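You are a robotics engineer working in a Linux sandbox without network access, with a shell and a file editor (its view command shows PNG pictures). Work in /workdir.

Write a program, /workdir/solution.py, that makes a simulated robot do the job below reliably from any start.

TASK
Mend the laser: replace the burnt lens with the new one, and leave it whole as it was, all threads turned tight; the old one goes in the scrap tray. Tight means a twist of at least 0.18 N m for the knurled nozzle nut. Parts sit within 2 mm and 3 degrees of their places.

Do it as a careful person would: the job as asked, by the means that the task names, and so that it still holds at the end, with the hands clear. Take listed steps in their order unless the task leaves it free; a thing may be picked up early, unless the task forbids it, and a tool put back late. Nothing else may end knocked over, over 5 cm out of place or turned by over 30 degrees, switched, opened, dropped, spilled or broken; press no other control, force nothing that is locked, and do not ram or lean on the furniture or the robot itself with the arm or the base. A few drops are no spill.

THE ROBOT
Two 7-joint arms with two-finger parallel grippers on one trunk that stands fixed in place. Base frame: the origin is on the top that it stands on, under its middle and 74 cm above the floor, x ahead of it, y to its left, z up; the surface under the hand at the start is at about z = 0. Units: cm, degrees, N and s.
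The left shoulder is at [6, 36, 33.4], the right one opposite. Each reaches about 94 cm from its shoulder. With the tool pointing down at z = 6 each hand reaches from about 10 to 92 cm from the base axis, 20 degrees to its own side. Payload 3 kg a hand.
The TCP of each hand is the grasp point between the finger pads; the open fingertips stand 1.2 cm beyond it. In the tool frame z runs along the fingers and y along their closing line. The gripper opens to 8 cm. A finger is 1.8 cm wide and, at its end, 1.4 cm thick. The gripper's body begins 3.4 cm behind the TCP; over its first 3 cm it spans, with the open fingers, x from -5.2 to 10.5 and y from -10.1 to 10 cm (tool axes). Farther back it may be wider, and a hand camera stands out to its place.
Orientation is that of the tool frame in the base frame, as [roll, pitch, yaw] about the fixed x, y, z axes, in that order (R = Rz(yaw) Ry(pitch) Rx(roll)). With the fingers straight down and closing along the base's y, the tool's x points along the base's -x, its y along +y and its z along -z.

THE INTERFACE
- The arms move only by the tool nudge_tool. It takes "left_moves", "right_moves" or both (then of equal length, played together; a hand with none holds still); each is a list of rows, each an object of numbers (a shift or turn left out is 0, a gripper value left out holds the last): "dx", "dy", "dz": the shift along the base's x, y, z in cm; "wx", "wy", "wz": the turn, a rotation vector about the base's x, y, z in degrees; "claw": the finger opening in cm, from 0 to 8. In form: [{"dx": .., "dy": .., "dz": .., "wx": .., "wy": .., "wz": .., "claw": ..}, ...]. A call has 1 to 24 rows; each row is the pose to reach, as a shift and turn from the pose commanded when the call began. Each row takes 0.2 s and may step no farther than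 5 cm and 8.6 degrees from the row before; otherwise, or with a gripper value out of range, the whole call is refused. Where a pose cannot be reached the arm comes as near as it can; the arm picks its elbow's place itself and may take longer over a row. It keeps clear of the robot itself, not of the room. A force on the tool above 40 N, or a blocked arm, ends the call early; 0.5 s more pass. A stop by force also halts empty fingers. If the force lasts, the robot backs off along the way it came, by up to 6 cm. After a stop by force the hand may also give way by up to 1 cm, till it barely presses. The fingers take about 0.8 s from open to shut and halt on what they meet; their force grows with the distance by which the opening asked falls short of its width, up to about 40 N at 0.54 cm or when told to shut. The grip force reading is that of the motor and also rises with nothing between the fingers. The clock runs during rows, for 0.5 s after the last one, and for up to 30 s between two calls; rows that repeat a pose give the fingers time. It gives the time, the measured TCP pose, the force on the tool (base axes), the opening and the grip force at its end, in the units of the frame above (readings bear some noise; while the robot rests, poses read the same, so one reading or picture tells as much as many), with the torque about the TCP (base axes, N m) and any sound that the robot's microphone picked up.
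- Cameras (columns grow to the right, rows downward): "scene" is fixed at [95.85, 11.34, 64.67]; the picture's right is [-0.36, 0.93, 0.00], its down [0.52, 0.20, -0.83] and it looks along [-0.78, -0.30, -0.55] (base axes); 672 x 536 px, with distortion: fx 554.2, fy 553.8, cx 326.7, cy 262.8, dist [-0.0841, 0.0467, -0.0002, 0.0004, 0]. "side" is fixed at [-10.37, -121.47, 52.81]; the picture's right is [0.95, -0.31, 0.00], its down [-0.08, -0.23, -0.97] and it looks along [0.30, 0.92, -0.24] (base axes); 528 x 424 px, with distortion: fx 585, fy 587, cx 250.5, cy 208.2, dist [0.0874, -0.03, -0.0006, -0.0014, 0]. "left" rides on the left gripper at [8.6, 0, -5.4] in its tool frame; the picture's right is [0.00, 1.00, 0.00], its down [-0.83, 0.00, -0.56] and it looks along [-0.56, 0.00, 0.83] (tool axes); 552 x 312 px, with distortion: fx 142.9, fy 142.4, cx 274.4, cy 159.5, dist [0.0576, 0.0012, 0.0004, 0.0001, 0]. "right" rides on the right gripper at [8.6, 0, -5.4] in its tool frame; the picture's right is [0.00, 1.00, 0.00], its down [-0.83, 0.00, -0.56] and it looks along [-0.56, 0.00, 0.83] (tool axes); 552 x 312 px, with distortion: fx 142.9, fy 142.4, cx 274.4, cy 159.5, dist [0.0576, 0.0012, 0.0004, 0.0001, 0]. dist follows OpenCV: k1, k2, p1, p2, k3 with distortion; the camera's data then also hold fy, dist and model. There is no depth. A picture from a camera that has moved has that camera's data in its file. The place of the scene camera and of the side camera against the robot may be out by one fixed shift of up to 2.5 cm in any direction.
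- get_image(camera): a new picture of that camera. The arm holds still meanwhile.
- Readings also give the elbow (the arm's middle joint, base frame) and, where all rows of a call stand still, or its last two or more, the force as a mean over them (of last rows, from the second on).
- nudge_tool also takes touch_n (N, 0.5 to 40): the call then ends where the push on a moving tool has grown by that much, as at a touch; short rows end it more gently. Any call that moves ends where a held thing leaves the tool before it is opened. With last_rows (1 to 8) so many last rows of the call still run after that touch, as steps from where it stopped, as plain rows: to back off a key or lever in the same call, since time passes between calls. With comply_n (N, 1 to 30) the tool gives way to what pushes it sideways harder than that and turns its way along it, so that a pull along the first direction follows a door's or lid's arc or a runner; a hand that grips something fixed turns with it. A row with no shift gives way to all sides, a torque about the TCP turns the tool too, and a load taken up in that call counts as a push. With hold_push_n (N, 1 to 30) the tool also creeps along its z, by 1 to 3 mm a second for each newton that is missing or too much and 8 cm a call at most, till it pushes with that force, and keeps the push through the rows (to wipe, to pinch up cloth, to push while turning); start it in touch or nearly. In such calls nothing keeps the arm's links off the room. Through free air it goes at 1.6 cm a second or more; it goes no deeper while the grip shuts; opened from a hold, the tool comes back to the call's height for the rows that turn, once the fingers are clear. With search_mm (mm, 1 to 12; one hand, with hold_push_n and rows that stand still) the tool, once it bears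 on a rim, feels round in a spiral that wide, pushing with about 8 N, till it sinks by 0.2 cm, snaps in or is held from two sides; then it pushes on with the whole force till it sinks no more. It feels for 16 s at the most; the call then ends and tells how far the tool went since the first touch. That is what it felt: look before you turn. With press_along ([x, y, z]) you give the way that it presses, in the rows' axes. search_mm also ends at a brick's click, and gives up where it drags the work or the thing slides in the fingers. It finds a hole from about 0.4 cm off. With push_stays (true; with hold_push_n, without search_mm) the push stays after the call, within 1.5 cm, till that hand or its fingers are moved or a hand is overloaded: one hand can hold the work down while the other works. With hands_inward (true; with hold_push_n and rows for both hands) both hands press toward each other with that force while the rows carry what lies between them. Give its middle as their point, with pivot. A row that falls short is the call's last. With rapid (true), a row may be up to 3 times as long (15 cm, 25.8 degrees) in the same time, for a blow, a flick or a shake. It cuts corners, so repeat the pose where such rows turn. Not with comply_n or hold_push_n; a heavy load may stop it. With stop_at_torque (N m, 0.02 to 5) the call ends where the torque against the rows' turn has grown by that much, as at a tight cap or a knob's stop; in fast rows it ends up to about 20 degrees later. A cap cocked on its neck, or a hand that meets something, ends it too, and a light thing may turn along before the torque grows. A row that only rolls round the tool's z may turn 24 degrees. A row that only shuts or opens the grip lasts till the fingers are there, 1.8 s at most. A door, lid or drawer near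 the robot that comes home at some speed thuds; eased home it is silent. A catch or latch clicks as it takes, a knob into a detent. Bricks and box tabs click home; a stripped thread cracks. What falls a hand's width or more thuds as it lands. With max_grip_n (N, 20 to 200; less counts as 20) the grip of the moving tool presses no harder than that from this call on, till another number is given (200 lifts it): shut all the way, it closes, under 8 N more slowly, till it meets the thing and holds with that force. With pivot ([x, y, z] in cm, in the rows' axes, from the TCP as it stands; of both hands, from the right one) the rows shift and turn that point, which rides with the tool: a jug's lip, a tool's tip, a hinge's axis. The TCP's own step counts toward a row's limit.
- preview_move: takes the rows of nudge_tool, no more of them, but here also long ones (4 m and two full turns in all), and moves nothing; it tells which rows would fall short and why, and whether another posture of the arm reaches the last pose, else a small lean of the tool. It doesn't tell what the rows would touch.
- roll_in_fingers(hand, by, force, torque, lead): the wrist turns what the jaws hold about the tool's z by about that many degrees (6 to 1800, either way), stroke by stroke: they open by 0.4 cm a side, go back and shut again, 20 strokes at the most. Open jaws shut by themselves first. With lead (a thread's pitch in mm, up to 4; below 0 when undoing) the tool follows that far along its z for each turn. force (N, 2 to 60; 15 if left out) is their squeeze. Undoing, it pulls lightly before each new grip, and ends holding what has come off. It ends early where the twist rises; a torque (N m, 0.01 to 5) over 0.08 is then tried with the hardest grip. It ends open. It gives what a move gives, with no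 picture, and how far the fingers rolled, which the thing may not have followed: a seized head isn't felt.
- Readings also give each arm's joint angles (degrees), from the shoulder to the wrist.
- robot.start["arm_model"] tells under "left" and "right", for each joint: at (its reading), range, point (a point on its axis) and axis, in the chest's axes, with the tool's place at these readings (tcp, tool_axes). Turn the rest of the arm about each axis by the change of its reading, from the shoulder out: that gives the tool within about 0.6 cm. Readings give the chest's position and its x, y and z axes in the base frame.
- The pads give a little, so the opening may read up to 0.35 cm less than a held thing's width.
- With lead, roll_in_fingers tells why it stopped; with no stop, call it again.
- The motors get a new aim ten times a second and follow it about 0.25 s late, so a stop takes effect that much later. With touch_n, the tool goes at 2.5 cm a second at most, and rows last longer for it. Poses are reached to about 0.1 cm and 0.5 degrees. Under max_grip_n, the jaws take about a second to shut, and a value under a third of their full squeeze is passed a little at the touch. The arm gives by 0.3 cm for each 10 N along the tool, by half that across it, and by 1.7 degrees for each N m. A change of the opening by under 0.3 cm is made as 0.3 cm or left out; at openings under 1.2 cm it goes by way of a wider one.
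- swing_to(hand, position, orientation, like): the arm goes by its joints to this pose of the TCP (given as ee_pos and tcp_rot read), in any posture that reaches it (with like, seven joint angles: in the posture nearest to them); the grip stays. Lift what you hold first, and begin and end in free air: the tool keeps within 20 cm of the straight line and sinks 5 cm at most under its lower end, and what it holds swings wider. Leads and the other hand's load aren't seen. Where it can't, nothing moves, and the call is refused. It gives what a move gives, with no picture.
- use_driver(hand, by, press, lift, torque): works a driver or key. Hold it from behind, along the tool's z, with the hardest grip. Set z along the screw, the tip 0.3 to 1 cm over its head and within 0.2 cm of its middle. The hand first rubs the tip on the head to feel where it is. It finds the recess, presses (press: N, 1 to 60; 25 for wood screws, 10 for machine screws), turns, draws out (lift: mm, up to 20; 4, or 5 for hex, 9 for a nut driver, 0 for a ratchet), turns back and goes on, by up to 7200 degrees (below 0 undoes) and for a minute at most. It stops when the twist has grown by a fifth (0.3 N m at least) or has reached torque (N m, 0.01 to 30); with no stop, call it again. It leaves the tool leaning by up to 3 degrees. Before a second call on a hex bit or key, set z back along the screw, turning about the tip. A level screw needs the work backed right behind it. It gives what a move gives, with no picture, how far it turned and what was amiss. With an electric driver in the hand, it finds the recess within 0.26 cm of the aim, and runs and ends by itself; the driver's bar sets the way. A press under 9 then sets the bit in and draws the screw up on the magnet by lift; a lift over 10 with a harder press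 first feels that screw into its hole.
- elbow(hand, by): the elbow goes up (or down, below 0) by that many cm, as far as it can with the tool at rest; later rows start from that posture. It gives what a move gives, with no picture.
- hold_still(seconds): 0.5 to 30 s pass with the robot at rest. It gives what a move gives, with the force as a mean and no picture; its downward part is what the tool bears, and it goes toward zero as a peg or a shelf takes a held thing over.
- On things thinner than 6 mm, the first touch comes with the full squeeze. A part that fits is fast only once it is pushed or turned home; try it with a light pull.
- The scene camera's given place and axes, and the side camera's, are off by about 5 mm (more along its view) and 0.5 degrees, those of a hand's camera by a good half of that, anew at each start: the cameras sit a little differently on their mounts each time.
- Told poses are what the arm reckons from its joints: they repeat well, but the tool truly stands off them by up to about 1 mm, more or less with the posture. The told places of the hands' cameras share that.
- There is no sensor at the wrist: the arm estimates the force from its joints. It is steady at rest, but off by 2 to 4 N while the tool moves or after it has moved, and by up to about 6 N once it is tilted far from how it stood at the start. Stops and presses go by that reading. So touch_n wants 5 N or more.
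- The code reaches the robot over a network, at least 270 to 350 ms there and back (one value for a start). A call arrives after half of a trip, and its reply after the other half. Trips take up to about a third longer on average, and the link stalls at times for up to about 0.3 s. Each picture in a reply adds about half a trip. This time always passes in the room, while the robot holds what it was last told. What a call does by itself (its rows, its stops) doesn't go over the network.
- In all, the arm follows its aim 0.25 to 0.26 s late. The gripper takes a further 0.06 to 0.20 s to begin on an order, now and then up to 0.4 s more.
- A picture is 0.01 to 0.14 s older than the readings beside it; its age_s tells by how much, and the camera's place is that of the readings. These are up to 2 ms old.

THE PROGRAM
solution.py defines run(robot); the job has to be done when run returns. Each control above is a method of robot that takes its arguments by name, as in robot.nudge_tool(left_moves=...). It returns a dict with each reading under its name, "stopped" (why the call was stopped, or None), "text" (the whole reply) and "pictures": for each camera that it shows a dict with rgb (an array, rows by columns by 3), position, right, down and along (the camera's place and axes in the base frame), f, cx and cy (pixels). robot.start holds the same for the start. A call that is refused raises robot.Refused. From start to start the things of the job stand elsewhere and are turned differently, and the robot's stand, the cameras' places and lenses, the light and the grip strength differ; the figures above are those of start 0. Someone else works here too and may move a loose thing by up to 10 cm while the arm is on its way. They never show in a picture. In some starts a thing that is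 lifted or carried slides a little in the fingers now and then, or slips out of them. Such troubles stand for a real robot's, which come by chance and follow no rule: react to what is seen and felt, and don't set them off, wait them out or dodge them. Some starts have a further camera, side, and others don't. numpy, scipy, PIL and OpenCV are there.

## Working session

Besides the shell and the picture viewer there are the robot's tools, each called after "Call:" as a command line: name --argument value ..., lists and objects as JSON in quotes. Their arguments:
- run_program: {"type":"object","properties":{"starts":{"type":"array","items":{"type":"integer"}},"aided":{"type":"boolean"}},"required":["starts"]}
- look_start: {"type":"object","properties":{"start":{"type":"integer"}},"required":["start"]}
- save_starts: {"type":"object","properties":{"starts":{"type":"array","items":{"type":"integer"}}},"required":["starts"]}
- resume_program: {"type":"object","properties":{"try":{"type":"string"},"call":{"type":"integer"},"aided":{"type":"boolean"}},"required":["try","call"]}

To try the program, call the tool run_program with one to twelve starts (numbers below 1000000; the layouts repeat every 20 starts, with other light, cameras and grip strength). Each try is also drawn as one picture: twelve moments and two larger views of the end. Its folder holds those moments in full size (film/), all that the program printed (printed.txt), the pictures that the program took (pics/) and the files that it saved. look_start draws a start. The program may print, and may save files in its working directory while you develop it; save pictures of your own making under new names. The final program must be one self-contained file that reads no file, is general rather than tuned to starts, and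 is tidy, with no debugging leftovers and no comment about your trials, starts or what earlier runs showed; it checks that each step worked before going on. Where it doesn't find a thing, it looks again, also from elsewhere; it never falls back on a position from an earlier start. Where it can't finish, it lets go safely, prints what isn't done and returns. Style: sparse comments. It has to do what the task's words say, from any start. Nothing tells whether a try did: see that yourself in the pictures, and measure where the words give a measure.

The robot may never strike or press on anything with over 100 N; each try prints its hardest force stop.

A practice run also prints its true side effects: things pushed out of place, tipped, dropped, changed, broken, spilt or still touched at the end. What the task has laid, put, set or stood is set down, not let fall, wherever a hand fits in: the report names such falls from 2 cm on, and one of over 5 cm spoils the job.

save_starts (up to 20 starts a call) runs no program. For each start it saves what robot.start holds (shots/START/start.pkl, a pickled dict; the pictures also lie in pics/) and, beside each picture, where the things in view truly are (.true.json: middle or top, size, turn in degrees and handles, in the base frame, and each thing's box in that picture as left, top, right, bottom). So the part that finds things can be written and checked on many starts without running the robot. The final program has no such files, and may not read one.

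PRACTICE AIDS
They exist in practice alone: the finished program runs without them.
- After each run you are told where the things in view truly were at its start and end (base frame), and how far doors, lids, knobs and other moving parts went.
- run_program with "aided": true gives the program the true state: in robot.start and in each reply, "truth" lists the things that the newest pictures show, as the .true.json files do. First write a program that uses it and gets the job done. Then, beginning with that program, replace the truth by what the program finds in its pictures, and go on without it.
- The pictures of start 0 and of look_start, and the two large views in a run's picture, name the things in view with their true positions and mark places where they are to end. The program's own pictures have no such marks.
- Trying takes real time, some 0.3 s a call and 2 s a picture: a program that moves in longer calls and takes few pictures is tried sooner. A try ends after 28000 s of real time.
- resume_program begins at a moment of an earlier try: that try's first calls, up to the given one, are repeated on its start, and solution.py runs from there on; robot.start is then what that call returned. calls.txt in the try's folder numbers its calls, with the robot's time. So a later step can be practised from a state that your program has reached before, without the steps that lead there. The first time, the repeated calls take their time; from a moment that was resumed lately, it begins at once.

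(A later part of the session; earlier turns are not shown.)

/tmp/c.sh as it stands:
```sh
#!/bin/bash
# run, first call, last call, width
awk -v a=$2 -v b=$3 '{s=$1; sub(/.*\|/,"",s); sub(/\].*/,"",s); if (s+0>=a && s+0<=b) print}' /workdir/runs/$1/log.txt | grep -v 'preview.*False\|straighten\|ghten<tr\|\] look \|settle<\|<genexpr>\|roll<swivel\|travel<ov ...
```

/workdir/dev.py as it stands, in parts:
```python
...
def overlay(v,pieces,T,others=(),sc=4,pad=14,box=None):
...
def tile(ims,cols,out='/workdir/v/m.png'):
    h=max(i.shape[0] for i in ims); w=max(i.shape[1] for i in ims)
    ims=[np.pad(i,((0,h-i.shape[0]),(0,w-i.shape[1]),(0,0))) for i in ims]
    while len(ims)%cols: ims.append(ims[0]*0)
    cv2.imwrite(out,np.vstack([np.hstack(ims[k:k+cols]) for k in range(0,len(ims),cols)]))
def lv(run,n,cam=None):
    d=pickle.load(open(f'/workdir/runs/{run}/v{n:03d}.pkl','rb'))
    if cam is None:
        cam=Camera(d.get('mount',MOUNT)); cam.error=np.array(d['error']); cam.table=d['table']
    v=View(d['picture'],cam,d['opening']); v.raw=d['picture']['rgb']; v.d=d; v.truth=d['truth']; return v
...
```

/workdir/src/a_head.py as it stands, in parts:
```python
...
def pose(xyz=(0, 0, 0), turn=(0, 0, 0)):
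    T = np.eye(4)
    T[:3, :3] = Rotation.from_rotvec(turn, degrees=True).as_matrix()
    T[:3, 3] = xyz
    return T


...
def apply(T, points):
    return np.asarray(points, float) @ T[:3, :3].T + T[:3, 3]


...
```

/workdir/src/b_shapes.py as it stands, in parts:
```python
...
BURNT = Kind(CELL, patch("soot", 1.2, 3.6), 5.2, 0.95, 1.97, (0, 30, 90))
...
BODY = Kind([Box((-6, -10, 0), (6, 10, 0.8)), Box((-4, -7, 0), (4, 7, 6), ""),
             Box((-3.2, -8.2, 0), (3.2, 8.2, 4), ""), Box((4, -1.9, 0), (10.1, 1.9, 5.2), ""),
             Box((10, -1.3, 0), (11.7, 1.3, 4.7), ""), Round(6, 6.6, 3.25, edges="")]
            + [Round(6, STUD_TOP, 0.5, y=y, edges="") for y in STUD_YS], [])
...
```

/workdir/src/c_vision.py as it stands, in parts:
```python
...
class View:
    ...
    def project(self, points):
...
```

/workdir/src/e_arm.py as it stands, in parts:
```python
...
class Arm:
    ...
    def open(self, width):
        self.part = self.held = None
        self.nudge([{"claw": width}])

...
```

Call:
run_program --starts '[400,401,404,406,408,410,412,414,415,416,417,418]' --aided true

```text
start 400: the program ran to its end; ended at 974 s after 468 calls; force stops 0; side effects: none; picture: runs/040_start400/film.png
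truly, at the start (base frame, cm): lens middle [15.6, -23.1, 1.0], turned -178.0 degrees; pressure ring middle [31.0, -11.0, 8.1], turned -90.0 degrees; gas nozzle middle [31.0, -11.0, 12.0], turned -90.0 degrees; knurled nozzle nut middle [31.0, -5.5, 10.6], turned -90.0 degrees; knurled nozzle nut middle [31.0, -16.5, 10.6], turned -90.0 degrees; burnt lens middle [31.0, -11.0, 6.9], turned -90.0 degrees; scrap tray top [31.0, 19.0, 0.4], turned -90.0 degrees; leaflet middle [62.3, -4.1, 13.3], turned -93.0 degrees
truly, at the end (base frame, cm): lens middle [31.0, -10.9, 6.9], turned 105.0 degrees; pressure ring middle [31.0, -10.9, 8.1], turned -80.0 degrees; gas nozzle middle [31.0, -11.0, 12.0], turned -90.0 degrees; knurled nozzle nut middle [31.0, -5.5, 10.6], turned 100.0 degrees; knurled nozzle nut middle [31.0, -16.5, 10.6], turned 140.0 degrees; burnt lens middle [30.9, 18.9, 1.4], turned -134.0 degrees; scrap tray top [31.0, 19.0, 0.4], turned -90.0 degrees
(dropped by the harness)
Trying again: the nozzle nut slipped.
Trying again: the nozzle nut slipped.
(dropped by the harness)
Trying again: the pressure ring slipped.
The lens is replaced and the head is whole and tight.

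start 401: the program ran to its end; ended at 1127 s after 522 calls; force stops 0; side effects: none; picture: runs/040_start401/film.png
truly, at the start (base frame, cm): lens middle [24.2, -30.3, 1.0], turned 108.0 degrees; pressure ring middle [26.0, -6.0, 8.1], turned -90.0 degrees; gas nozzle middle [26.0, -6.0, 12.0], turned -90.0 degrees; knurled nozzle nut middle [26.0, -0.5, 10.6], turned -90.0 degrees; knurled nozzle nut middle [26.0, -11.5, 10.6], turned -90.0 degrees; burnt lens middle [26.0, -6.0, 6.9], turned -90.0 degrees; scrap tray top [26.0, 24.0, 0.4], turned -90.0 degrees; leaflet middle [56.1, -13.8, 13.3], turned -74.0 degrees; torch middle [63.0, 38.0, 2.2], turned -70.0 degrees
truly, at the end (base frame, cm): lens middle [26.0, -6.0, 6.9], turned 109.0 degrees; pressure ring middle [26.1, -5.9, 8.1], turned -90.0 degrees; gas nozzle middle [26.0, -6.0, 12.0], turned -90.0 degrees; knurled nozzle nut middle [26.0, -0.5, 10.6], turned 102.0 degrees; knurled nozzle nut middle [26.0, -11.5, 10.6], turned 88.0 degrees; burnt lens middle [26.0, 24.1, 1.4], turned -134.0 degrees; scrap tray top [26.0, 24.0, 0.4], turned -90.0 degrees
(dropped by the harness)
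Trying again: the nozzle nut slipped.
(dropped by the harness)
Trying again: the nozzle nut slipped.
The lens is replaced and the head is whole and tight.

start 404: the program ran to its end; ended at 1208 s after 570 calls; force stops 0; side effects: none; picture: runs/040_start404/film.png
truly, at the start (base frame, cm): lens middle [4.7, -20.3, 1.0], turned 161.0 degrees; pressure ring middle [21.0, -11.0, 8.1], turned -90.0 degrees; gas nozzle middle [21.0, -11.0, 12.0], turned -90.0 degrees; knurled nozzle nut middle [21.0, -5.5, 10.6], turned -90.0 degrees; knurled nozzle nut middle [21.0, -16.5, 10.6], turned -90.0 degrees; burnt lens middle [21.0, -11.0, 6.9], turned -90.0 degrees; scrap tray top [21.0, 19.0, 0.4], turned -90.0 degrees; leaflet middle [52.7, 0.3, 13.3], turned -102.0 degrees
truly, at the end (base frame, cm): lens middle [21.0, -11.0, 6.9], turned -180.0 degrees; pressure ring middle [21.1, -11.0, 8.1], turned -101.0 degrees; gas nozzle middle [21.0, -11.0, 12.0], turned -90.0 degrees; knurled nozzle nut middle [21.0, -5.5, 10.6], turned -177.0 degrees; knurled nozzle nut middle [21.0, -16.5, 10.6], turned 86.0 degrees; burnt lens middle [21.1, 18.9, 1.4], turned -114.0 degrees; scrap tray top [21.0, 19.0, 0.4], turned -90.0 degrees
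(dropped by the harness)
Trying again: the nozzle nut slipped.
(dropped by the harness)
Trying again: the pressure ring slipped.
(dropped by the harness)
Trying again: the nozzle nut slipped.
(dropped by the harness)
Trying again: the nozzle nut slipped.
The lens is replaced and the head is whole and tight.

start 406: the program ran to its end; ended at 1301 s after 606 calls; force stops 0; side effects: none; picture: runs/040_start406/film.png
truly, at the start (base frame, cm): lens middle [14.9, -9.1, 1.0], turned 19.0 degrees; gas nozzle middle [31.0, -11.0, 12.0], turned -90.0 degrees; knurled nozzle nut middle [31.0, -5.5, 10.6], turned -90.0 degrees; knurled nozzle nut middle [31.0, -16.5, 10.6], turned -90.0 degrees; burnt lens middle [31.0, -11.0, 6.9], turned -90.0 degrees; scrap tray top [31.0, 19.0, 0.4], turned -90.0 degrees; leaflet middle [57.0, -10.6, 13.3], turned -97.0 degrees; scrap tray middle [31.0, 19.0, 1.4], turned -90.0 degrees
truly, at the end (base frame, cm): lens middle [31.0, -11.0, 6.9], turned -40.0 degrees; pressure ring middle [31.1, -10.9, 8.1], turned -60.0 degrees; gas nozzle middle [31.0, -11.1, 12.0], turned -89.0 degrees; knurled nozzle nut middle [31.0, -5.5, 10.6], turned -2.0 degrees; knurled nozzle nut middle [31.0, -16.5, 10.6], turned -138.0 degrees; burnt lens middle [30.7, 18.6, 1.4], turned -123.0 degrees; scrap tray top [31.0, 19.0, 0.4], turned -90.0 degrees
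(dropped by the harness)
Trying again: the nozzle nut slipped.
(dropped by the harness)
Trying again: the nozzle nut slipped.
(dropped by the harness)
Trying again: the burnt lens slipped.
(dropped by the harness)
Trying again: the new lens slipped.
(dropped by the harness)
Trying again: the pressure ring slipped.
The lens is replaced and the head is whole and tight.

start 408: the program ran to its end; ended at 1301 s after 631 calls; force stops 1, the hardest at 45 N; side effects: none; picture: runs/040_start408/film.png
truly, at the start (base frame, cm): lens middle [23.0, -11.5, 1.0], turned -13.0 degrees; pressure ring middle [31.0, 4.0, 8.1], turned -90.0 degrees; gas nozzle middle [31.0, 4.0, 12.0], turned -90.0 degrees; knurled nozzle nut middle [31.0, 9.5, 10.6], turned -90.0 degrees; knurled nozzle nut middle [31.0, -1.5, 10.6], turned -90.0 degrees; burnt lens middle [31.0, 4.0, 6.9], turned -90.0 degrees; scrap tray top [31.0, 34.0, 0.4], turned -90.0 degrees; leaflet middle [53.8, 4.0, 13.3], turned -84.0 degrees; scrap tray middle [31.0, 34.0, 1.4], turned -90.0 degrees; torch middle [68.0, 48.0, 2.2], turned -70.0 degrees
truly, at the end (base frame, cm): lens middle [31.1, 4.0, 6.9], turned -4.0 degrees; pressure ring middle [31.1, 4.0, 8.1], turned -90.0 degrees; gas nozzle middle [31.0, 4.0, 12.0], turned -90.0 degrees; knurled nozzle nut middle [31.0, 9.5, 10.6], turned -9.0 degrees; knurled nozzle nut middle [31.0, -1.5, 10.6], turned 3.0 degrees; burnt lens middle [31.1, 34.3, 1.4], turned -42.0 degrees; scrap tray top [31.0, 34.0, 0.4], turned -90.0 degrees
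(dropped by the harness)
Trying again: the nozzle nut slipped.
(dropped by the harness)
Trying again: the gas nozzle slipped.
(dropped by the harness)
Trying again: the burnt lens slipped.
(dropped by the harness)
Trying again: the burnt lens slipped.
(dropped by the harness)
Trying again: the new lens slipped.
The lens is replaced and the head is whole and tight.

start 410: the program ran to its end; ended at 1009 s after 483 calls; force stops 0; side effects: none; picture: runs/040_start410/film.png
truly, at the start (base frame, cm): lens middle [29.7, -19.2, 1.0], turned 51.0 degrees; pressure ring middle [31.0, -1.0, 8.1], turned -90.0 degrees; gas nozzle middle [31.0, -1.0, 12.0], turned -90.0 degrees; knurled nozzle nut middle [31.0, 4.5, 10.6], turned -90.0 degrees; knurled nozzle nut middle [31.0, -6.5, 10.6], turned -90.0 degrees; burnt lens middle [31.0, -1.0, 6.9], turned -90.0 degrees; scrap tray top [31.0, 29.0, 0.4], turned -90.0 degrees; leaflet middle [62.7, -13.4, 13.3], turned -96.0 degrees
truly, at the end (base frame, cm): lens middle [31.0, -1.0, 6.9], turned -159.0 degrees; pressure ring middle [31.0, -1.1, 8.1], turned -138.0 degrees; gas nozzle middle [31.0, -1.0, 12.0], turned -90.0 degrees; knurled nozzle nut middle [31.0, 4.5, 10.6], turned 110.0 degrees; knurled nozzle nut middle [31.0, -6.5, 10.6], turned -173.0 degrees; burnt lens middle [31.1, 29.0, 1.4], turned -45.0 degrees; scrap tray top [31.0, 29.0, 0.4], turned -90.0 degrees
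(dropped by the harness)
Trying again: the nozzle nut slipped.
(dropped by the harness)
Trying again: the gas nozzle shifted in the fingers.
Trying again: the gas nozzle slipped.
(dropped by the harness)
Trying again: the pressure ring slipped.
(dropped by the harness)
Trying again: the pressure ring slipped.
The lens is replaced and the head is whole and tight.

start 412: the program ran to its end; ended at 1681 s after 836 calls; force stops 0; side effects: none; picture: runs/040_start412/film.png
truly, at the start (base frame, cm): lens middle [20.7, -4.7, 1.0], turned 71.0 degrees; pressure ring middle [31.0, -11.0, 8.1], turned -90.0 degrees; gas nozzle middle [31.0, -11.0, 12.0], turned -90.0 degrees; knurled nozzle nut middle [31.0, -5.5, 10.6], turned -90.0 degrees; knurled nozzle nut middle [31.0, -16.5, 10.6], turned -90.0 degrees; burnt lens middle [31.0, -11.0, 6.9], turned -90.0 degrees; scrap tray top [31.0, 19.0, 0.4], turned -90.0 degrees; leaflet middle [55.9, -4.2, 13.3], turned -89.0 degrees; torch middle [68.0, 33.0, 2.2], turned -70.0 degrees; scrap tray middle [31.0, 19.0, 1.4], turned -90.0 degrees
truly, at the end (base frame, cm): lens middle [31.1, -11.0, 6.9], turned -20.0 degrees; pressure ring middle [31.1, -11.0, 8.1], turned -85.0 degrees; gas nozzle middle [30.9, -11.0, 12.0], turned -90.0 degrees; knurled nozzle nut middle [31.0, -5.5, 10.6], turned 116.0 degrees; knurled nozzle nut middle [31.0, -16.5, 10.6], turned 19.0 degrees; burnt lens middle [31.1, 19.2, 1.4], turned -130.0 degrees; scrap tray top [31.0, 19.3, 0.4], turned -89.0 degrees
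(dropped by the harness)
Trying again: the gas nozzle slipped.
(dropped by the harness)
Trying again: the gas nozzle slipped.
(dropped by the harness)
Trying again: the nozzle nut slipped.
(dropped by the harness)
Trying again: the nozzle nut slipped.
(dropped by the harness)
Trying again: the nozzle nut slipped.
Trying again: the nozzle nut slipped.
The lens is replaced and the head is whole and tight.

start 414: the program ran to its end; ended at 1350 s after 659 calls; force stops 0; side effects: none; picture: runs/040_start414/film.png
truly, at the start (base frame, cm): lens middle [27.1, -30.4, 1.0], turned 5.0 degrees; gas nozzle middle [26.0, -6.0, 12.0], turned -90.0 degrees; knurled nozzle nut middle [26.0, -0.5, 10.6], turned -90.0 degrees; knurled nozzle nut middle [26.0, -11.5, 10.6], turned -90.0 degrees; scrap tray top [26.0, 24.0, 0.4], turned -90.0 degrees; leaflet middle [52.9, -8.8, 13.3], turned -104.0 degrees; torch middle [63.0, 38.0, 2.2], turned -70.0 degrees
truly, at the end (base frame, cm): lens middle [25.9, -6.0, 6.9], turned 35.0 degrees; pressure ring middle [26.0, -6.0, 8.1], turned -90.0 degrees; gas nozzle middle [25.9, -6.0, 12.0], turned -90.0 degrees; knurled nozzle nut middle [26.0, -0.5, 10.6], turned 70.0 degrees; knurled nozzle nut middle [26.0, -11.5, 10.6], turned -7.0 degrees; burnt lens middle [26.0, 24.1, 1.4], turned -138.0 degrees; scrap tray top [26.0, 24.0, 0.4], turned -90.0 degrees
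(dropped by the harness)
Trying again: the burnt lens slipped.
Trying again: the burnt lens shifted in the fingers.
Trying again: the burnt lens shifted in the fingers.
Trying again: the burnt lens slipped.
(dropped by the harness)
Trying again: the pressure ring slipped.
(dropped by the harness)
Trying again: the gas nozzle slipped.
The lens is replaced and the head is whole and tight.

start 415: the program ran to its end; ended at 1598 s after 773 calls; force stops 1, the hardest at 40 N; side effects: none; picture: runs/040_start415/film.png
truly, at the start (base frame, cm): lens middle [15.8, -24.2, 1.0], turned 79.0 degrees; pressure ring middle [31.0, -6.0, 8.1], turned -90.0 degrees; gas nozzle middle [31.0, -6.0, 12.0], turned -90.0 degrees; knurled nozzle nut middle [31.0, -0.5, 10.6], turned -90.0 degrees; knurled nozzle nut middle [31.0, -11.5, 10.6], turned -90.0 degrees; burnt lens middle [31.0, -6.0, 6.9], turned -90.0 degrees; scrap tray top [31.0, 24.0, 0.4], turned -90.0 degrees; leaflet middle [55.0, -4.5, 13.3], turned -85.0 degrees
truly, at the end (base frame, cm): lens middle [31.0, -6.0, 6.9], turned 149.0 degrees; pressure ring middle [31.0, -6.0, 8.1], turned -106.0 degrees; gas nozzle middle [31.0, -6.1, 12.0], turned -91.0 degrees; knurled nozzle nut middle [31.0, -0.5, 10.6], turned 13.0 degrees; knurled nozzle nut middle [31.0, -11.5, 10.6], turned 115.0 degrees; burnt lens middle [30.9, 24.1, 1.4], turned -128.0 degrees; scrap tray top [30.9, 24.1, 0.4], turned -90.0 degrees
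(dropped by the harness)
Trying again: the nozzle nut slipped.
(dropped by the harness)
Trying again: the nozzle nut slipped.
Trying again: the nozzle nut slipped.
Trying again: the nozzle nut slipped.
(dropped by the harness)
Trying again: the gas nozzle shifted in the fingers.
Trying again: the gas nozzle slipped.
(dropped by the harness)
Trying again: the burnt lens slipped.
(dropped by the harness)
Trying again: the new lens slipped.
Trying again: the nozzle nut slipped.
The lens is replaced and the head is whole and tight.

start 416: the program ran to its end; ended at 1139 s after 557 calls; force stops 0; side effects: none; picture: runs/040_start416/film.png
truly, at the start (base frame, cm): lens middle [21.0, -24.6, 1.0], turned -130.0 degrees; pressure ring middle [31.0, -11.0, 8.1], turned -90.0 degrees; gas nozzle middle [31.0, -11.0, 12.0], turned -90.0 degrees; knurled nozzle nut middle [31.0, -5.5, 10.6], turned -90.0 degrees; knurled nozzle nut middle [31.0, -16.5, 10.6], turned -90.0 degrees; burnt lens middle [31.0, -11.0, 6.9], turned -90.0 degrees; scrap tray top [31.0, 19.0, 0.4], turned -90.0 degrees; leaflet middle [54.4, -11.4, 13.3], turned -79.0 degrees; scrap tray middle [31.0, 19.0, 1.4], turned -90.0 degrees
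truly, at the end (base frame, cm): lens middle [31.0, -11.0, 6.9], turned 101.0 degrees; pressure ring middle [31.1, -11.0, 8.1], turned -89.0 degrees; gas nozzle middle [31.0, -11.0, 12.0], turned -90.0 degrees; knurled nozzle nut middle [31.0, -5.5, 10.6], turned -2.0 degrees; knurled nozzle nut middle [31.0, -16.5, 10.6], turned -2.0 degrees; burnt lens middle [31.0, 19.0, 1.4], turned -134.0 degrees; scrap tray top [31.0, 19.0, 0.4], turned -90.0 degrees
(dropped by the harness)
Trying again: the nozzle nut slipped.
(dropped by the harness)
Trying again: the nozzle nut slipped.
The lens is replaced and the head is whole and tight.

start 417: the program ran to its end; ended at 1040 s after 483 calls; force stops 0; side effects: wh burnt was dropped, not set down; picture: runs/040_start417/film.png
truly, at the start (base frame, cm): lens middle [18.3, -18.7, 1.0], turned -42.0 degrees; pressure ring middle [26.0, -1.0, 8.1], turned -90.0 degrees; gas nozzle middle [26.0, -1.0, 12.0], turned -90.0 degrees; knurled nozzle nut middle [26.0, 4.5, 10.6], turned -90.0 degrees; knurled nozzle nut middle [26.0, -6.5, 10.6], turned -90.0 degrees; burnt lens middle [26.0, -1.0, 6.9], turned -90.0 degrees; scrap tray top [26.0, 29.0, 0.4], turned -90.0 degrees; leaflet middle [48.6, -4.3, 13.3], turned -71.0 degrees; torch middle [63.0, 43.0, 2.2], turned -70.0 degrees
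truly, at the end (base frame, cm): lens middle [18.3, -18.7, 1.0], turned -42.0 degrees; pressure ring middle [30.1, -16.0, 0.9], turned -103.0 degrees; gas nozzle middle [32.2, -28.1, 3.0], turned -2.0 degrees; knurled nozzle nut middle [42.3, 36.1, 0.8], turned 30.0 degrees; knurled nozzle nut middle [32.1, -22.0, 0.8], turned 11.0 degrees; burnt lens middle [34.0, 3.5, 2.7], turned -52.0 degrees; scrap tray top [26.0, 29.0, 0.4], turned -90.0 degrees
(dropped by the harness)
Trying again: the nozzle nut slipped.
(dropped by the harness)
Trying again: the gas nozzle slipped.
Trying again: the burnt lens shifted in the fingers.
Trying again: the burnt lens slipped.
(dropped by the harness)
Trying again: the burnt lens slipped.
Stopped: there is no clear way to the burnt lens. Not done: put the burnt lens in the scrap tray; fit the new lens; fit the pressure ring; fit the gas nozzle; fit the nozzle nut; fit the nozzle nut; check the nuts

start 418: the program ran to its end; ended at 1002 s after 470 calls; force stops 0; side effects: none; picture: runs/040_start418/film.png
truly, at the start (base frame, cm): lens middle [22.0, -19.9, 1.0], turned 33.0 degrees; pressure ring middle [31.0, -11.0, 8.1], turned -90.0 degrees; gas nozzle middle [31.0, -11.0, 12.0], turned -90.0 degrees; knurled nozzle nut middle [31.0, -5.5, 10.6], turned -90.0 degrees; knurled nozzle nut middle [31.0, -16.5, 10.6], turned -90.0 degrees; burnt lens middle [31.0, -11.0, 6.9], turned -90.0 degrees; scrap tray top [31.0, 19.0, 0.4], turned -90.0 degrees; leaflet middle [61.2, -13.7, 13.3], turned -92.0 degrees; torch middle [68.0, 33.0, 2.2], turned -70.0 degrees
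truly, at the end (base frame, cm): lens middle [31.0, -11.0, 6.9], turned 124.0 degrees; pressure ring middle [31.1, -11.0, 8.1], turned -110.0 degrees; gas nozzle middle [31.0, -11.0, 12.0], turned -90.0 degrees; knurled nozzle nut middle [31.0, -5.5, 10.6], turned -5.0 degrees; knurled nozzle nut middle [31.0, -16.5, 10.6], turned -24.0 degrees; burnt lens middle [31.0, 19.0, 1.4], turned -134.0 degrees; scrap tray top [31.0, 19.0, 0.4], turned -90.0 degrees
(dropped by the harness)
Trying again: the nozzle nut slipped.
(dropped by the harness)
Trying again: the gas nozzle shifted in the fingers.
Trying again: the gas nozzle slipped.
(dropped by the harness)
Trying again: the pressure ring slipped.
(dropped by the harness)
Trying again: the nozzle nut slipped.
The lens is replaced and the head is whole and tight.
```

```bash
cd /workdir && for r in 417 414; do echo "=== $r"; grep -n "!!" runs/040_start$r/log.txt | cut -c1-100; done; for r in 408 415; do grep -B6 -A3 "above 40\|force on the tool\b.* N" runs/040_start$r/log.txt | grep -v preview | cut -c1-220 | head -24; echo; done
```

```text
=== 417
94:[190|82] !! INJECT nozzle nut
97:[193|84] !! Trying again: the nozzle nut slipped.
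171:[348|148] !! INJECT gas nozzle
174:[354|150] !! Trying again: the gas nozzle slipped.
304:[578|259] !! Trying again: the burnt lens shifted in the fingers.
307:[580|260] !! Trying again: the burnt lens slipped.
479:[866|401] !! INJECT burnt lens
482:[869|403] !! Trying again: the burnt lens slipped.
578:[1030|479] !! Stopped: there is no clear way to the burnt lens. Not done: put the burnt lens in 
=== 414
210:[419|185] !! INJECT burnt lens
213:[423|187] !! Trying again: the burnt lens slipped.
369:[689|315] !! Trying again: the burnt lens shifted in the fingers.
372:[690|316] !! Trying again: the burnt lens shifted in the fingers.
375:[692|317] !! Trying again: the burnt lens slipped.
481:[850|402] !! INJECT pressure ring
484:[854|404] !! Trying again: the pressure ring slipped.
548:[941|452] !! INJECT gas nozzle
551:[944|454] !! Trying again: the gas nozzle slipped.
791:[1337|654] !! The lens is replaced and the head is whole and tight.
[663|303]    r open<spread<pick_up [29.68 29.95 30.95] yaw -154.7 tilt 0.3 F [0.7, -0.3, 1.3] Tz 0.11 w 6.69 g 0.1 q1,3,7 62 11 -132 el [ 15 -16  57]  
[666|304]    r move<travel<pick_up [32.8  14.54  7.96] yaw -100.3 tilt 22.2 F [-0.1, -0.3, 0.1] Tz -0.14 w 6.69 g 0.2 q1,3,7 53 12 -186 el [ 20 -15  54]  
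[669|305]    r move<descend_onto<pick_up [32.63 13.5   3.93] yaw -99.7 tilt 21.8 F [0.4, -0.5, 1.3] Tz -0.27 w 6.69 g 0.0 q1,3,7 52 12 -186 el [ 21 -14  52]  
[671|306]    r move<descend_onto<pick_up [32.65 13.31  3.45] yaw -100.2 tilt 22.1 F [0.2, 0.3, 0.2] Tz -0.27 w 6.69 g 0.2 q1,3,7 52 12 -185 el [ 21 -14  52]  
[672|307]    r settle<descend_onto<pick_up [32.64 13.3   3.45] yaw -100.2 tilt 22.1 F [0.3, 0.3, 0.3] Tz -0.27 w 6.69 g 0.2 q1,3,7 52 12 -185 el [ 21 -14  52]  
[678|308]    r close<grip<pick_up [33.59 13.41  3.36] yaw -100.9 tilt 21.2 F [21.5, 9.0, -6.2] Tz -0.41 w 2.43 g 44.1 q1,3,7 52 12 -185 el [ 21 -14  52]  
[679|309]    r move<pick_up<take [33.6  13.42  3.34] yaw -101.0 tilt 20.8 F [2.3, 2.5, 0.3] Tz -0.09 w 2.47 g 0.7 q1,3,7 52 12 -185 el [ 21 -14  52] stopped in row 3 (right hand): the force on the tool passed its limit a
[682|310]    r move<pick_up<take [33.6  13.44  6.4 ] yaw -100.8 tilt 21.2 F [1.2, -0.7, 2.2] Tz 0.03 w 2.47 g 0.0 q1,3,7 51 13 -186 el [ 21 -15  54]  
[682|311] -> plan_spot burnt lens True cpu 0.5

[1237|599]    l move<travel<pick_up [34.41  3.2  10.71] yaw -99.6 tilt 25.4 F [-1.8, -0.9, 1.3] Tz 0.37 w 4.09 g 0.1 q1,3,7 42 4 -100 el [15 27 64]  
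[1239|600]    l move<travel<pick_up [34.49  3.19  8.66] yaw -99.6 tilt 25.3 F [1.2, 0.0, 0.1] Tz 0.05 w 4.09 g 0.1 q1,3,7 42 4 -104 el [17 26 63]  
[1241|601]    l move<descend_onto<pick_up [33.79  2.41  5.57] yaw -99.6 tilt 25.5 F [-0.5, 0.1, -1.5] Tz 0.25 w 4.09 g 0.1 q1,3,7 42 7 -108 el [18 24 61]  
[1243|602]    l move<descend_onto<pick_up [33.82  2.31  5.02] yaw -99.1 tilt 25.4 F [0.3, 0.2, -0.6] Tz 0.36 w 4.09 g 0.1 q1,3,7 41 7 -109 el [19 23 61]  
[1244|603]    l settle<descend_onto<pick_up [33.67  2.26  5.02] yaw -99.6 tilt 25.3 F [-0.1, 1.2, -0.4] Tz 0.35 w 4.09 g 0.0 q1,3,7 41 7 -110 el [19 23 61]  
[1246|604]    l settle<descend_onto<pick_up [33.76  2.19  5.01] yaw -99.6 tilt 25.4 F [-0.5, -0.1, -2.2] Tz 0.42 w 4.09 g 0.0 q1,3,7 42 7 -109 el [19 23 61]  
[1247|605]    l close<grip<pick_up [34.45  2.35  5.09] yaw -99.6 tilt 25.1 F [-0.9, -1.2, -1.3] Tz 0.23 w 2.48 g 3.1 q1,3,7 41 6 -108 el [19 23 61] stopped in row 1 (left hand): the force on the tool passed its limit at 
[1249|606]    l move<pick_up<take [34.38  2.31  8.05] yaw -99.7 tilt 25.2 F [-0.2, 0.8, -1.2] Tz 0.29 w 2.62 g 0.0 q1,3,7 42 6 -103 el [17 25 62]  
[1249|607] -> plan_spot nozzle nut True cpu 0.7
```

```bash
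cd /workdir && /tmp/c.sh 040_start417 225 480 175 | grep -v "close_views\|travel<\|spread\|search" | head -130
```

```text
[225] l move<take_out<take [25.81 -1. 11.64] yaw -89.5 tilt 0.1 F [2.0, -0.7, -2.4] w 5.11 
[226] -> plan_spot pressure ring True cpu 0.5
[230] l move<set_down<park [ 29.98 -16.01 3.52] yaw -109.5 tilt 0.1 F [1.1, -0.1, -0.6] w 5.08 
[231] l lower<set_down<park [ 30. -16.07 2.11] yaw -109.5 tilt 0.1 F [1.1, -0.2, 0.2] w 5.08 row 14: touch 
[232] l open<set_down<park [ 29.96 -16.01 2.08] yaw -109.5 tilt 0.1 F [1.1, 0.6, 0.4] w 6.68 
[233] l move<set_down<park [ 29.94 -15.98 6.58] yaw -109.5 tilt 0.1 F [-0.3, -0.4, -1.8] w 6.68 
[234] -> follow pressure ring True [ 29.91 -15.98 -0. ] [([30.1, -16.0, 0.9], -103.0, 0)]
[250] == take burnt lens
[253] r move<descend_onto<approach_fitted [25.85 -0.93 8.53] yaw 90.4 tilt 0.1 F [0.8, 0.5, -0.2] w 6.4 
[254] r move<descend_onto<approach_fitted [25.77 -1. 7.94] yaw 90.4 tilt 0.1 F [0.5, 0.6, -0.3] w 6.4 
[256] r close<grip<take_out [25.89 -0.97 7.94] yaw 90.4 tilt 0.4 F [1.6, 1.0, -0.5] w 5.12 
[257] r move<take_out<take [25.85 -0.98 10.37] yaw 90.4 tilt 0.4 F [0.9, 3.0, -3.0] w 5.12 
[258] -> plan_discard True cpu 0.3
[259] !! Trying again: the burnt lens shifted in the fingers.
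[259] == recover burnt lens
[260] r recover<persist<run [25.88 -1. 18.36] yaw 90.4 tilt 0.1 F [1.1, -0.3, -2.7] w 0.0 
[260] !! Trying again: the burnt lens slipped.
[260] == recover burnt lens
[261] r open<recover<persist [25.88 -1. 18.35] yaw 90.4 tilt 0.1 F [1.2, -0.3, -2.7] w 5.87 
[262] r recover<persist<run [25.9 -1.01 22.38] yaw 90.4 tilt 0.1 F [1.5, -0.3, -2.2] w 5.87 
[263] fit is_seated<find_again<recover at [25.78 -1.04 5.28] d [-0.06 -0.06 -0.72] [-5.79 1.91 0. ] support 0.94
[263] -> is_seated burnt lens False [25.88 -1. 0. ] [([26.0, -1.0, 7.0], -90.0, 0)]
[263] == hunt burnt lens
[276] lying [25.97 -1.32 7.94] -> [25.86 -1.08 6.73] tilt 1 support 0.68
[276] lying [26.86 -4.47 13. ] -> [26.8 -4.58 12.9 ] tilt 97 support 0.33
[276] -> examine burnt lens False [25.88 -1. 0. ] [([26.0, -1.0, 7.0], -90.0, 0)]
[284] lying [38.11 0.19 3. ] -> [38.06 0.27 2.6 ] tilt 90 support 0.51
[284] lying [37.48 0.17 7. ] -> [37.46 0.37 7.04] tilt 89 support 0.43
[284] -> examine burnt lens False [25.88 -1. 0. ] [([26.0, -1.0, 7.0], -90.0, 0)]
[296] lying [43.64 13.86 0.95] -> [40.86 12.99 2.6 ] tilt 90 support 0.34
[296] lying [49.73 16.19 0.95] -> [49.69 12.98 2.12] tilt 30 support 0.32
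[296] -> examine burnt lens False [25.88 -1. 0. ] [([26.0, -1.0, 7.0], -90.0, 0)]
[307] lying [ 31.25 -31. 0.95] -> [ 32.19 -28.79 0.95] tilt 0 support 0.27
[307] -> examine burnt lens False [25.88 -1. 0. ] [([26.0, -1.0, 7.0], -90.0, 0)]
[323] lying [37.76 1.04 1.33] -> [38.04 0.35 2.6 ] tilt 90 support 0.52
[323] lying [37.75 -0.44 5.58] -> [37.54 -0.21 5.68] tilt 46 support 0.43
[323] -> examine burnt lens False [25.88 -1. 0. ] [([26.0, -1.0, 7.0], -90.0, 0)]
[334] -> examine burnt lens False [25.88 -1. 0. ] [([26.0, -1.0, 7.0], -90.0, 0)]
[348] lying [42.75 -7.55 0.95] -> [42.61 -7.58 2.12] tilt 30 support 0.34
[348] lying [39.5 -5.25 0.95] -> [39.44 -4.96 2.6 ] tilt 90 support 0.43
[348] -> examine burnt lens False [25.88 -1. 0. ] [([26.0, -1.0, 7.0], -90.0, 0)]
[360] -> examine burnt lens False [25.88 -1. 0. ] [([26.0, -1.0, 7.0], -90.0, 0)]
[370] -> examine burnt lens False [25.88 -1. 0. ] [([26.0, -1.0, 7.0], -90.0, 0)]
[384] lying [26.05 -1.24 7.79] -> [25.81 -1.13 7.3 ] tilt 12 support 0.60
[384] -> examine burnt lens True [25.62 -1.2 6.37] [([26.0, -1.0, 7.0], -90.0, 0)]
[391] == take burnt lens
[392] -> plan_pick burnt lens True cpu 1.0
[395] r move<descend_onto<pick_up [25.82 -1.12 9.28] yaw 89.8 tilt 0.4 F [2.5, -0.9, -0.3] w 6.67 
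[396] r move<descend_onto<pick_up [25.81 -1.16 8.81] yaw 89.7 tilt 0.1 F [1.5, 0.2, 0.7] w 6.67 
[398] r close<grip<pick_up [25.82 -1.14 8.81] yaw 89.2 tilt 0.1 F [1.5, 0.6, 0.6] w 5.08 
[399] r move<pick_up<take [25.87 -1.12 11.77] yaw 89.2 tilt 0.1 F [3.4, 2.0, -2.8] w 5.08 
[400] -> plan_discard True cpu 0.4
[401] !! INJECT burnt lens
[403] !! Trying again: the burnt lens slipped.
[403] == recover burnt lens
[404] r open<recover<persist [27.3 9.57 15.8 ] yaw 111.8 tilt 1.4 F [0.9, -1.3, 1.2] w 5.89 
[405] r recover<persist<run [27.31 9.46 19.8 ] yaw 111.8 tilt 1.4 F [0.6, 0.3, -0.5] w 5.89 
[405] == hunt burnt lens
[418] lying [37.02 1.89 5.8 ] -> [36.87 1.96 5.48] tilt 87 support 0.46
[418] lying [36.61 7.67 0.95] -> [38.08 7.36 2.6 ] tilt 90 support 0.39
[418] -> examine burnt lens False [27.3 9.57 0. ] [([34.0, 3.5, 2.7], -52.0, 84)]
[426] lying [37.02 1.49 4.93] -> [37.27 1.98 2.6 ] tilt 90 support 0.49
[426] lying [37.43 5.57 0.95] -> [37.45 5.81 2.6 ] tilt 90 support 0.41
[426] -> examine burnt lens False [27.3 9.57 0. ] [([34.0, 3.5, 2.7], -52.0, 84)]
[437] -> examine burnt lens False [27.3 9.57 0. ] [([34.0, 3.5, 2.7], -52.0, 84)]
[448] lying [ 32. -31. 0.95] -> [ 32.05 -28.86 0.95] tilt 0 support 0.33
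[448] -> examine burnt lens False [27.3 9.57 0. ] [([34.0, 3.5, 2.7], -52.0, 84)]
[464] lying [37.47 1.07 4.18] -> [37.76 1.84 2.6 ] tilt 90 support 0.54
[464] -> examine burnt lens True [37.83 0.9 2.6 ] [([34.0, 3.5, 2.7], -52.0, 84)]
[472] == take burnt lens
[472] -> plan_pick burnt lens False cpu 2.1
[472] -> plan_pick burnt lens False cpu 2.8
[479] -> plan_pick burnt lens False cpu 2.6
[479] -> plan_pick burnt lens False cpu 3.4
[479] !! Stopped: there is no clear way to the burnt lens. Not done: put the burnt lens in the scrap tray; fit the new lens; fit the pressure ring; fit the gas nozzle; fit the
[480] l open<let_go<run [61.85 28.11 48.09] yaw -8.1 tilt 0.1 F [0.6, 1.8, -0.8] w 7.38 
```

```bash
cd /workdir && /tmp/c.sh 040_start414 185 380 175 | grep -v "close_views\|travel<\|spread\|search" | head -90
```

```text
[185] -> plan_discard True cpu 0.4
[185] !! INJECT burnt lens
[187] !! Trying again: the burnt lens slipped.
[187] == recover burnt lens
[188] r open<recover<persist [26.06 -6.04 15.35] yaw 89.9 tilt 0.1 F [0.7, 1.5, -0.3] w 5.85 
[189] r recover<persist<run [26.08 -6.06 19.4 ] yaw 89.9 tilt 0.1 F [-0.5, 1.0, 0.8] w 5.85 
[190] fit is_seated<find_again<recover at [25.98 -6.16 5.72] d [-0.08 -0.12 -0.28] [-0.28 0.81 0. ] support 0.77
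[190] -> is_seated burnt lens False [26.06 -6.04 0. ] [([26.0, -6.0, 7.0], -93.0, 0)]
[190] == hunt burnt lens
[203] lying [26.31 -6.35 7.62] -> [26.02 -6.03 6.68] tilt 1 support 0.63
[203] lying [26.9 -9.62 12.5 ] -> [26.84 -9.75 12.82] tilt 22 support 0.38
[203] -> examine burnt lens False [26.06 -6.04 0. ] [([26.0, -6.0, 7.0], -93.0, 0)]
[215] lying [50.06 7.11 0.95] -> [50. 7.39 2.6 ] tilt 90 support 0.32
[215] lying [52. 10.88 0.95] -> [54.31 10.94 2.6 ] tilt 90 support 0.46
[215] -> examine burnt lens False [26.06 -6.04 0. ] [([26.0, -6.0, 7.0], -93.0, 0)]
[226] lying [53.64 10.86 0.95] -> [52.78 9.42 2.6 ] tilt 90 support 0.32
[226] lying [50.3 7.5 0.95] -> [49.42 5.55 2.6 ] tilt 90 support 0.38
[226] -> examine burnt lens False [26.06 -6.04 0. ] [([26.0, -6.0, 7.0], -93.0, 0)]
[238] lying [ 54.21 -33.79 0.95] -> [ 53.84 -33.55 2.6 ] tilt 90 support 0.22
[238] -> examine burnt lens False [26.06 -6.04 0. ] [([26.0, -6.0, 7.0], -93.0, 0)]
[255] -> examine burnt lens False [26.06 -6.04 0. ] [([26.0, -6.0, 7.0], -93.0, 0)]
[266] lying [ 44.23 -12.91 0.95] -> [ 44.57 -12.8 2.6 ] tilt 90 support 0.31
[266] lying [45.68 -6.14 0.95] -> [45.73 -5.76 2.6 ] tilt 90 support 0.35
[266] -> examine burnt lens False [26.06 -6.04 0. ] [([26.0, -6.0, 7.0], -93.0, 0)]
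[289] lying [26.28 -6.32 7.71] -> [26. -6.06 6.55] tilt 1 support 0.65
[289] lying [27.06 -3.54 11. ] -> [27.24 -3.28 10.73] tilt 31 support 0.31
[289] -> examine burnt lens False [26.06 -6.04 0. ] [([26.0, -6.0, 7.0], -93.0, 0)]
[299] lying [24.94 2.52 3.78] -> [24.86 3.02 2.6 ] tilt 90 support 0.59
[299] -> examine burnt lens True [24.86 3.97 2.6 ] [([26.0, -6.0, 7.0], -93.0, 0)]
[306] == take burnt lens
[307] -> plan_pick burnt lens True cpu 0.8
[311] r move<descend_onto<pick_up [24.73 3.66 3.61] yaw 100.1 tilt 40.1 F [1.1, 2.2, 1.8] w 6.73 
[312] r move<descend_onto<pick_up [24.76 3.52 3.09] yaw 100.2 tilt 39.7 F [-0.5, 1.2, 1.1] w 6.73 
[314] r close<grip<pick_up [23.95 3.46 3.06] yaw 100.9 tilt 40.3 F [-22.8, 0.1, 2.7] w 3.38 
[315] r move<pick_up<take [23.33 3.55 3.07] yaw 101.6 tilt 40.0 F [-12.8, 1.8, -3.1] w 2.2 row 2: touch 
[315] !! Trying again: the burnt lens shifted in the fingers.
[315] == recover burnt lens
[316] r recover<persist<run [22.84 3.64 3.08] yaw 102.3 tilt 39.5 F [-13.1, 1.6, 0.6] w 1.25 row 3: touch 
[316] !! Trying again: the burnt lens shifted in the fingers.
[316] == recover burnt lens
[317] r recover<persist<run [22.35 3.75 3.08] yaw 102.2 tilt 39.1 F [-12.0, 2.2, 2.7] w 0.23 row 3: touch 
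[317] !! Trying again: the burnt lens slipped.
[317] == recover burnt lens
[318] r open<recover<persist [22.31 3.8 3.1 ] yaw 102.1 tilt 39.2 F [0.9, 1.9, 2.9] w 5.81 
[319] r recover<persist<run [22.47 5.43 7.08] yaw 102.1 tilt 39.2 F [0.1, 0.0, 0.8] w 5.81 
[319] == hunt burnt lens
[335] lying [26.23 -6.21 7.58] -> [26.03 -5.9 7.01] tilt 5 support 0.68
[335] -> examine burnt lens True [25.96 -5.86 6.06] [([26.0, -6.0, 7.0], -93.0, 0)]
[342] == take burnt lens
[345] r move<descend_onto<approach_fitted [26.06 -5.98 8.46] yaw 90.0 tilt 0.1 F [0.6, 1.1, 0.6] w 6.42 
[346] r move<descend_onto<approach_fitted [26.1 -6.03 8. ] yaw 90.0 tilt 0.0 F [-1.4, 0.3, 0.0] w 6.42 
[348] r close<grip<take_out [26.08 -6.04 7.98] yaw 90.3 tilt 0.1 F [-1.2, 0.7, 2.5] w 5.13 
[349] r move<take_out<take [26.02 -6.14 10.28] yaw 90.3 tilt 0.1 F [-0.5, -0.7, -0.2] w 5.13 
[350] -> plan_discard True cpu 0.4
[355] r move<set_down<discard [25.97 24.03 3.87] yaw 44.9 tilt 0.5 F [-1.5, 1.8, -0.3] w 5.13 
[356] r lower<set_down<discard [26. 24.06 2.35] yaw 45.3 tilt 0.1 F [0.4, -0.3, 1.4] w 5.13 row 12: touch 
[357] r open<set_down<discard [26.01 24.06 2.35] yaw 45.3 tilt 0.1 F [0.4, -0.1, 1.1] w 5.93 
[358] r move<set_down<discard [26. 24.04 6.86] yaw 45.3 tilt 0.1 F [0.9, 0.4, -0.2] w 5.93 
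[359] -> follow burnt lens True [25.83 23.88 0.4 ] [([26.0, 24.1, 1.4], -138.0, 0)]
[359] == take new lens
[369] -> plan_pick new lens True cpu 1.0
[375] -> follow new lens True [ 27.2 -30.54 -0. ] [([27.1, -30.4, 1.0], 5.0, 0)]
[376] l move<descend_onto<pick_up [ 27.16 -30.49 2.5 ] yaw -119.9 tilt 0.1 F [-0.6, -1.2, -0.7] w 6.73 
[377] l move<descend_onto<pick_up [ 27.2 -30.55 1.93] yaw -119.9 tilt 0.1 F [0.1, -1.2, 0.4] w 6.73 
[379] l close<grip<pick_up [ 27.19 -30.58 2.02] yaw -119.9 tilt 0.1 F [0.4, -1.2, -0.5] w 5.09 
[380] l move<pick_up<take [ 27.21 -30.57 4.98] yaw -119.9 tilt 0.1 F [-0.4, -1.6, -1.9] w 5.09 
```

```bash
cd /workdir && grep "look " runs/040_start417/log.txt | awk '{print $1,$3,$4}' | sed -n 28,100p | tr '\n' ';' | sed 's/look<//g'; echo; grep "look " runs/040_start414/log.txt | awk '{print $1,$3,$4}' | sed -n 14,30p | tr '\n' ';'| sed 's/look<//g'
```

```text
[478|210] 28 close_views<examine;[481|212] 29 close_views<examine;[485|215] 30 close_views<examine;[527|234] 31 follow<park;[555|247] 32 overviews<<genexpr>;[560|250] 33 overviews<<genexpr>;[585|263] 34 find_again<recover;[589|266] 35 overviews<seek;[592|268] 36 overviews<seek;[601|272] 37 close_views<examine;[604|274] 38 close_views<examine;[606|276] 39 close_views<examine;[620|280] 40 close_views<examine;[622|282] 41 close_views<examine;[625|284] 42 close_views<examine;[643|290] 43 close_views<examine;[647|293] 44 close_views<examine;[651|296] 45 close_views<examine;[672|303] 46 close_views<examine;[674|305] 47 close_views<examine;[677|307] 48 close_views<examine;[691|313] 49 overviews<seek;[694|315] 50 overviews<seek;[704|319] 51 close_views<examine;[706|321] 52 close_views<examine;[709|323] 53 close_views<examine;[726|329] 54 close_views<examine;[729|331] 55 close_views<examine;[733|334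] 56 close_views<examine;[742|338] 57 overviews<seek;[745|340] 58 overviews<seek;[755|344] 59 close_views<examine;[757|346] 60 close_views<examine;[760|348] 61 close_views<examine;[779|354] 62 close_views<examine;[783|357] 63 close_views<examine;[787|360] 64 close_views<examine;[799|365] 65 close_views<examine;[801|367] 66 close_views<examine;[806|370] 67 close_views<examine;[814|374] 68 overviews<seek;[818|376] 69 overviews<seek;[827|380] 70 close_views<examine;[830|382] 71 close_views<examine;[832|384] 72 close_views<examine;[842|388] 73 overviews<<genexpr>;[846|391] 74 overviews<<genexpr>;[877|408] 75 overviews<seek;[880|410] 76 overviews<seek;[890|414] 77 close_views<examine;[892|416] 78 close_views<examine;[895|418] 79 close_views<examine;[909|422] 80 close_views<examine;[911|424] 81 close_views<examine;[914|426] 82 close_views<examine;[932|432] 83 close_views<examine;[934|434] 84 close_views<examine;[939|437] 85 close_views<examine;[955|444] 86 close_views<examine;[957|446] 87 close_views<examine;[960|448] 88 close_views<examine;[974|454] 89 overviews<seek;[977|456] 90 overviews<seek;[987|460] 91 close_views<examine;[989|462] 92 close_views<examine;[992|464] 93 close_views<examine;[1004|469] 94 overviews<<genexpr>;[1009|472] 95 overviews<<genexpr>;
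[203|89] 14 follow<park;[297|123] 15 follow<park;[338|143] 16 follow<park;[373|162] 17 follow<park;[399|174] 18 overviews<<genexpr>;[403|177] 19 overviews<<genexpr>;[428|190] 20 find_again<recover;[432|193] 21 overviews<seek;[434|195] 22 overviews<seek;[444|199] 23 close_views<examine;[447|201] 24 close_views<examine;[449|203] 25 close_views<examine;[465|209] 26 close_views<examine;[468|211] 27 close_views<examine;[473|215] 28 close_views<examine;[492|221] 29 close_views<examine;[495|223] 30 close_views<examine;
```

```bash
cd /workdir && cat > /tmp/r6.py <<'E'
exec(open('/workdir/dev.py').read())
ims=[]
for run,ns in (('040_start417',(34,37,38,39)),('040_start414',(20,23,24,25)),('040_start417',(77,78,79,91))):
    for n in ns:
        v=lv(run,n); H=v.d['head']; c=apply(H,(0,0,7.4)) if n<70 else np.array([34,3.4,2.7])
        uv=np.rint(v.project(c)).astype(int); h=42; b=(max(uv[0]-h,0),max(uv[1]-h,0),uv[0]+h,uv[1]+h)
        ims.append(overlay(v,[(BURNT,np.eye(4))],H@pose((0,0,6)),[(BODY,H)],sc=4,box=b))
tile(ims,4)
E
python3 /tmp/r6.py
```

```text
(no output)
```

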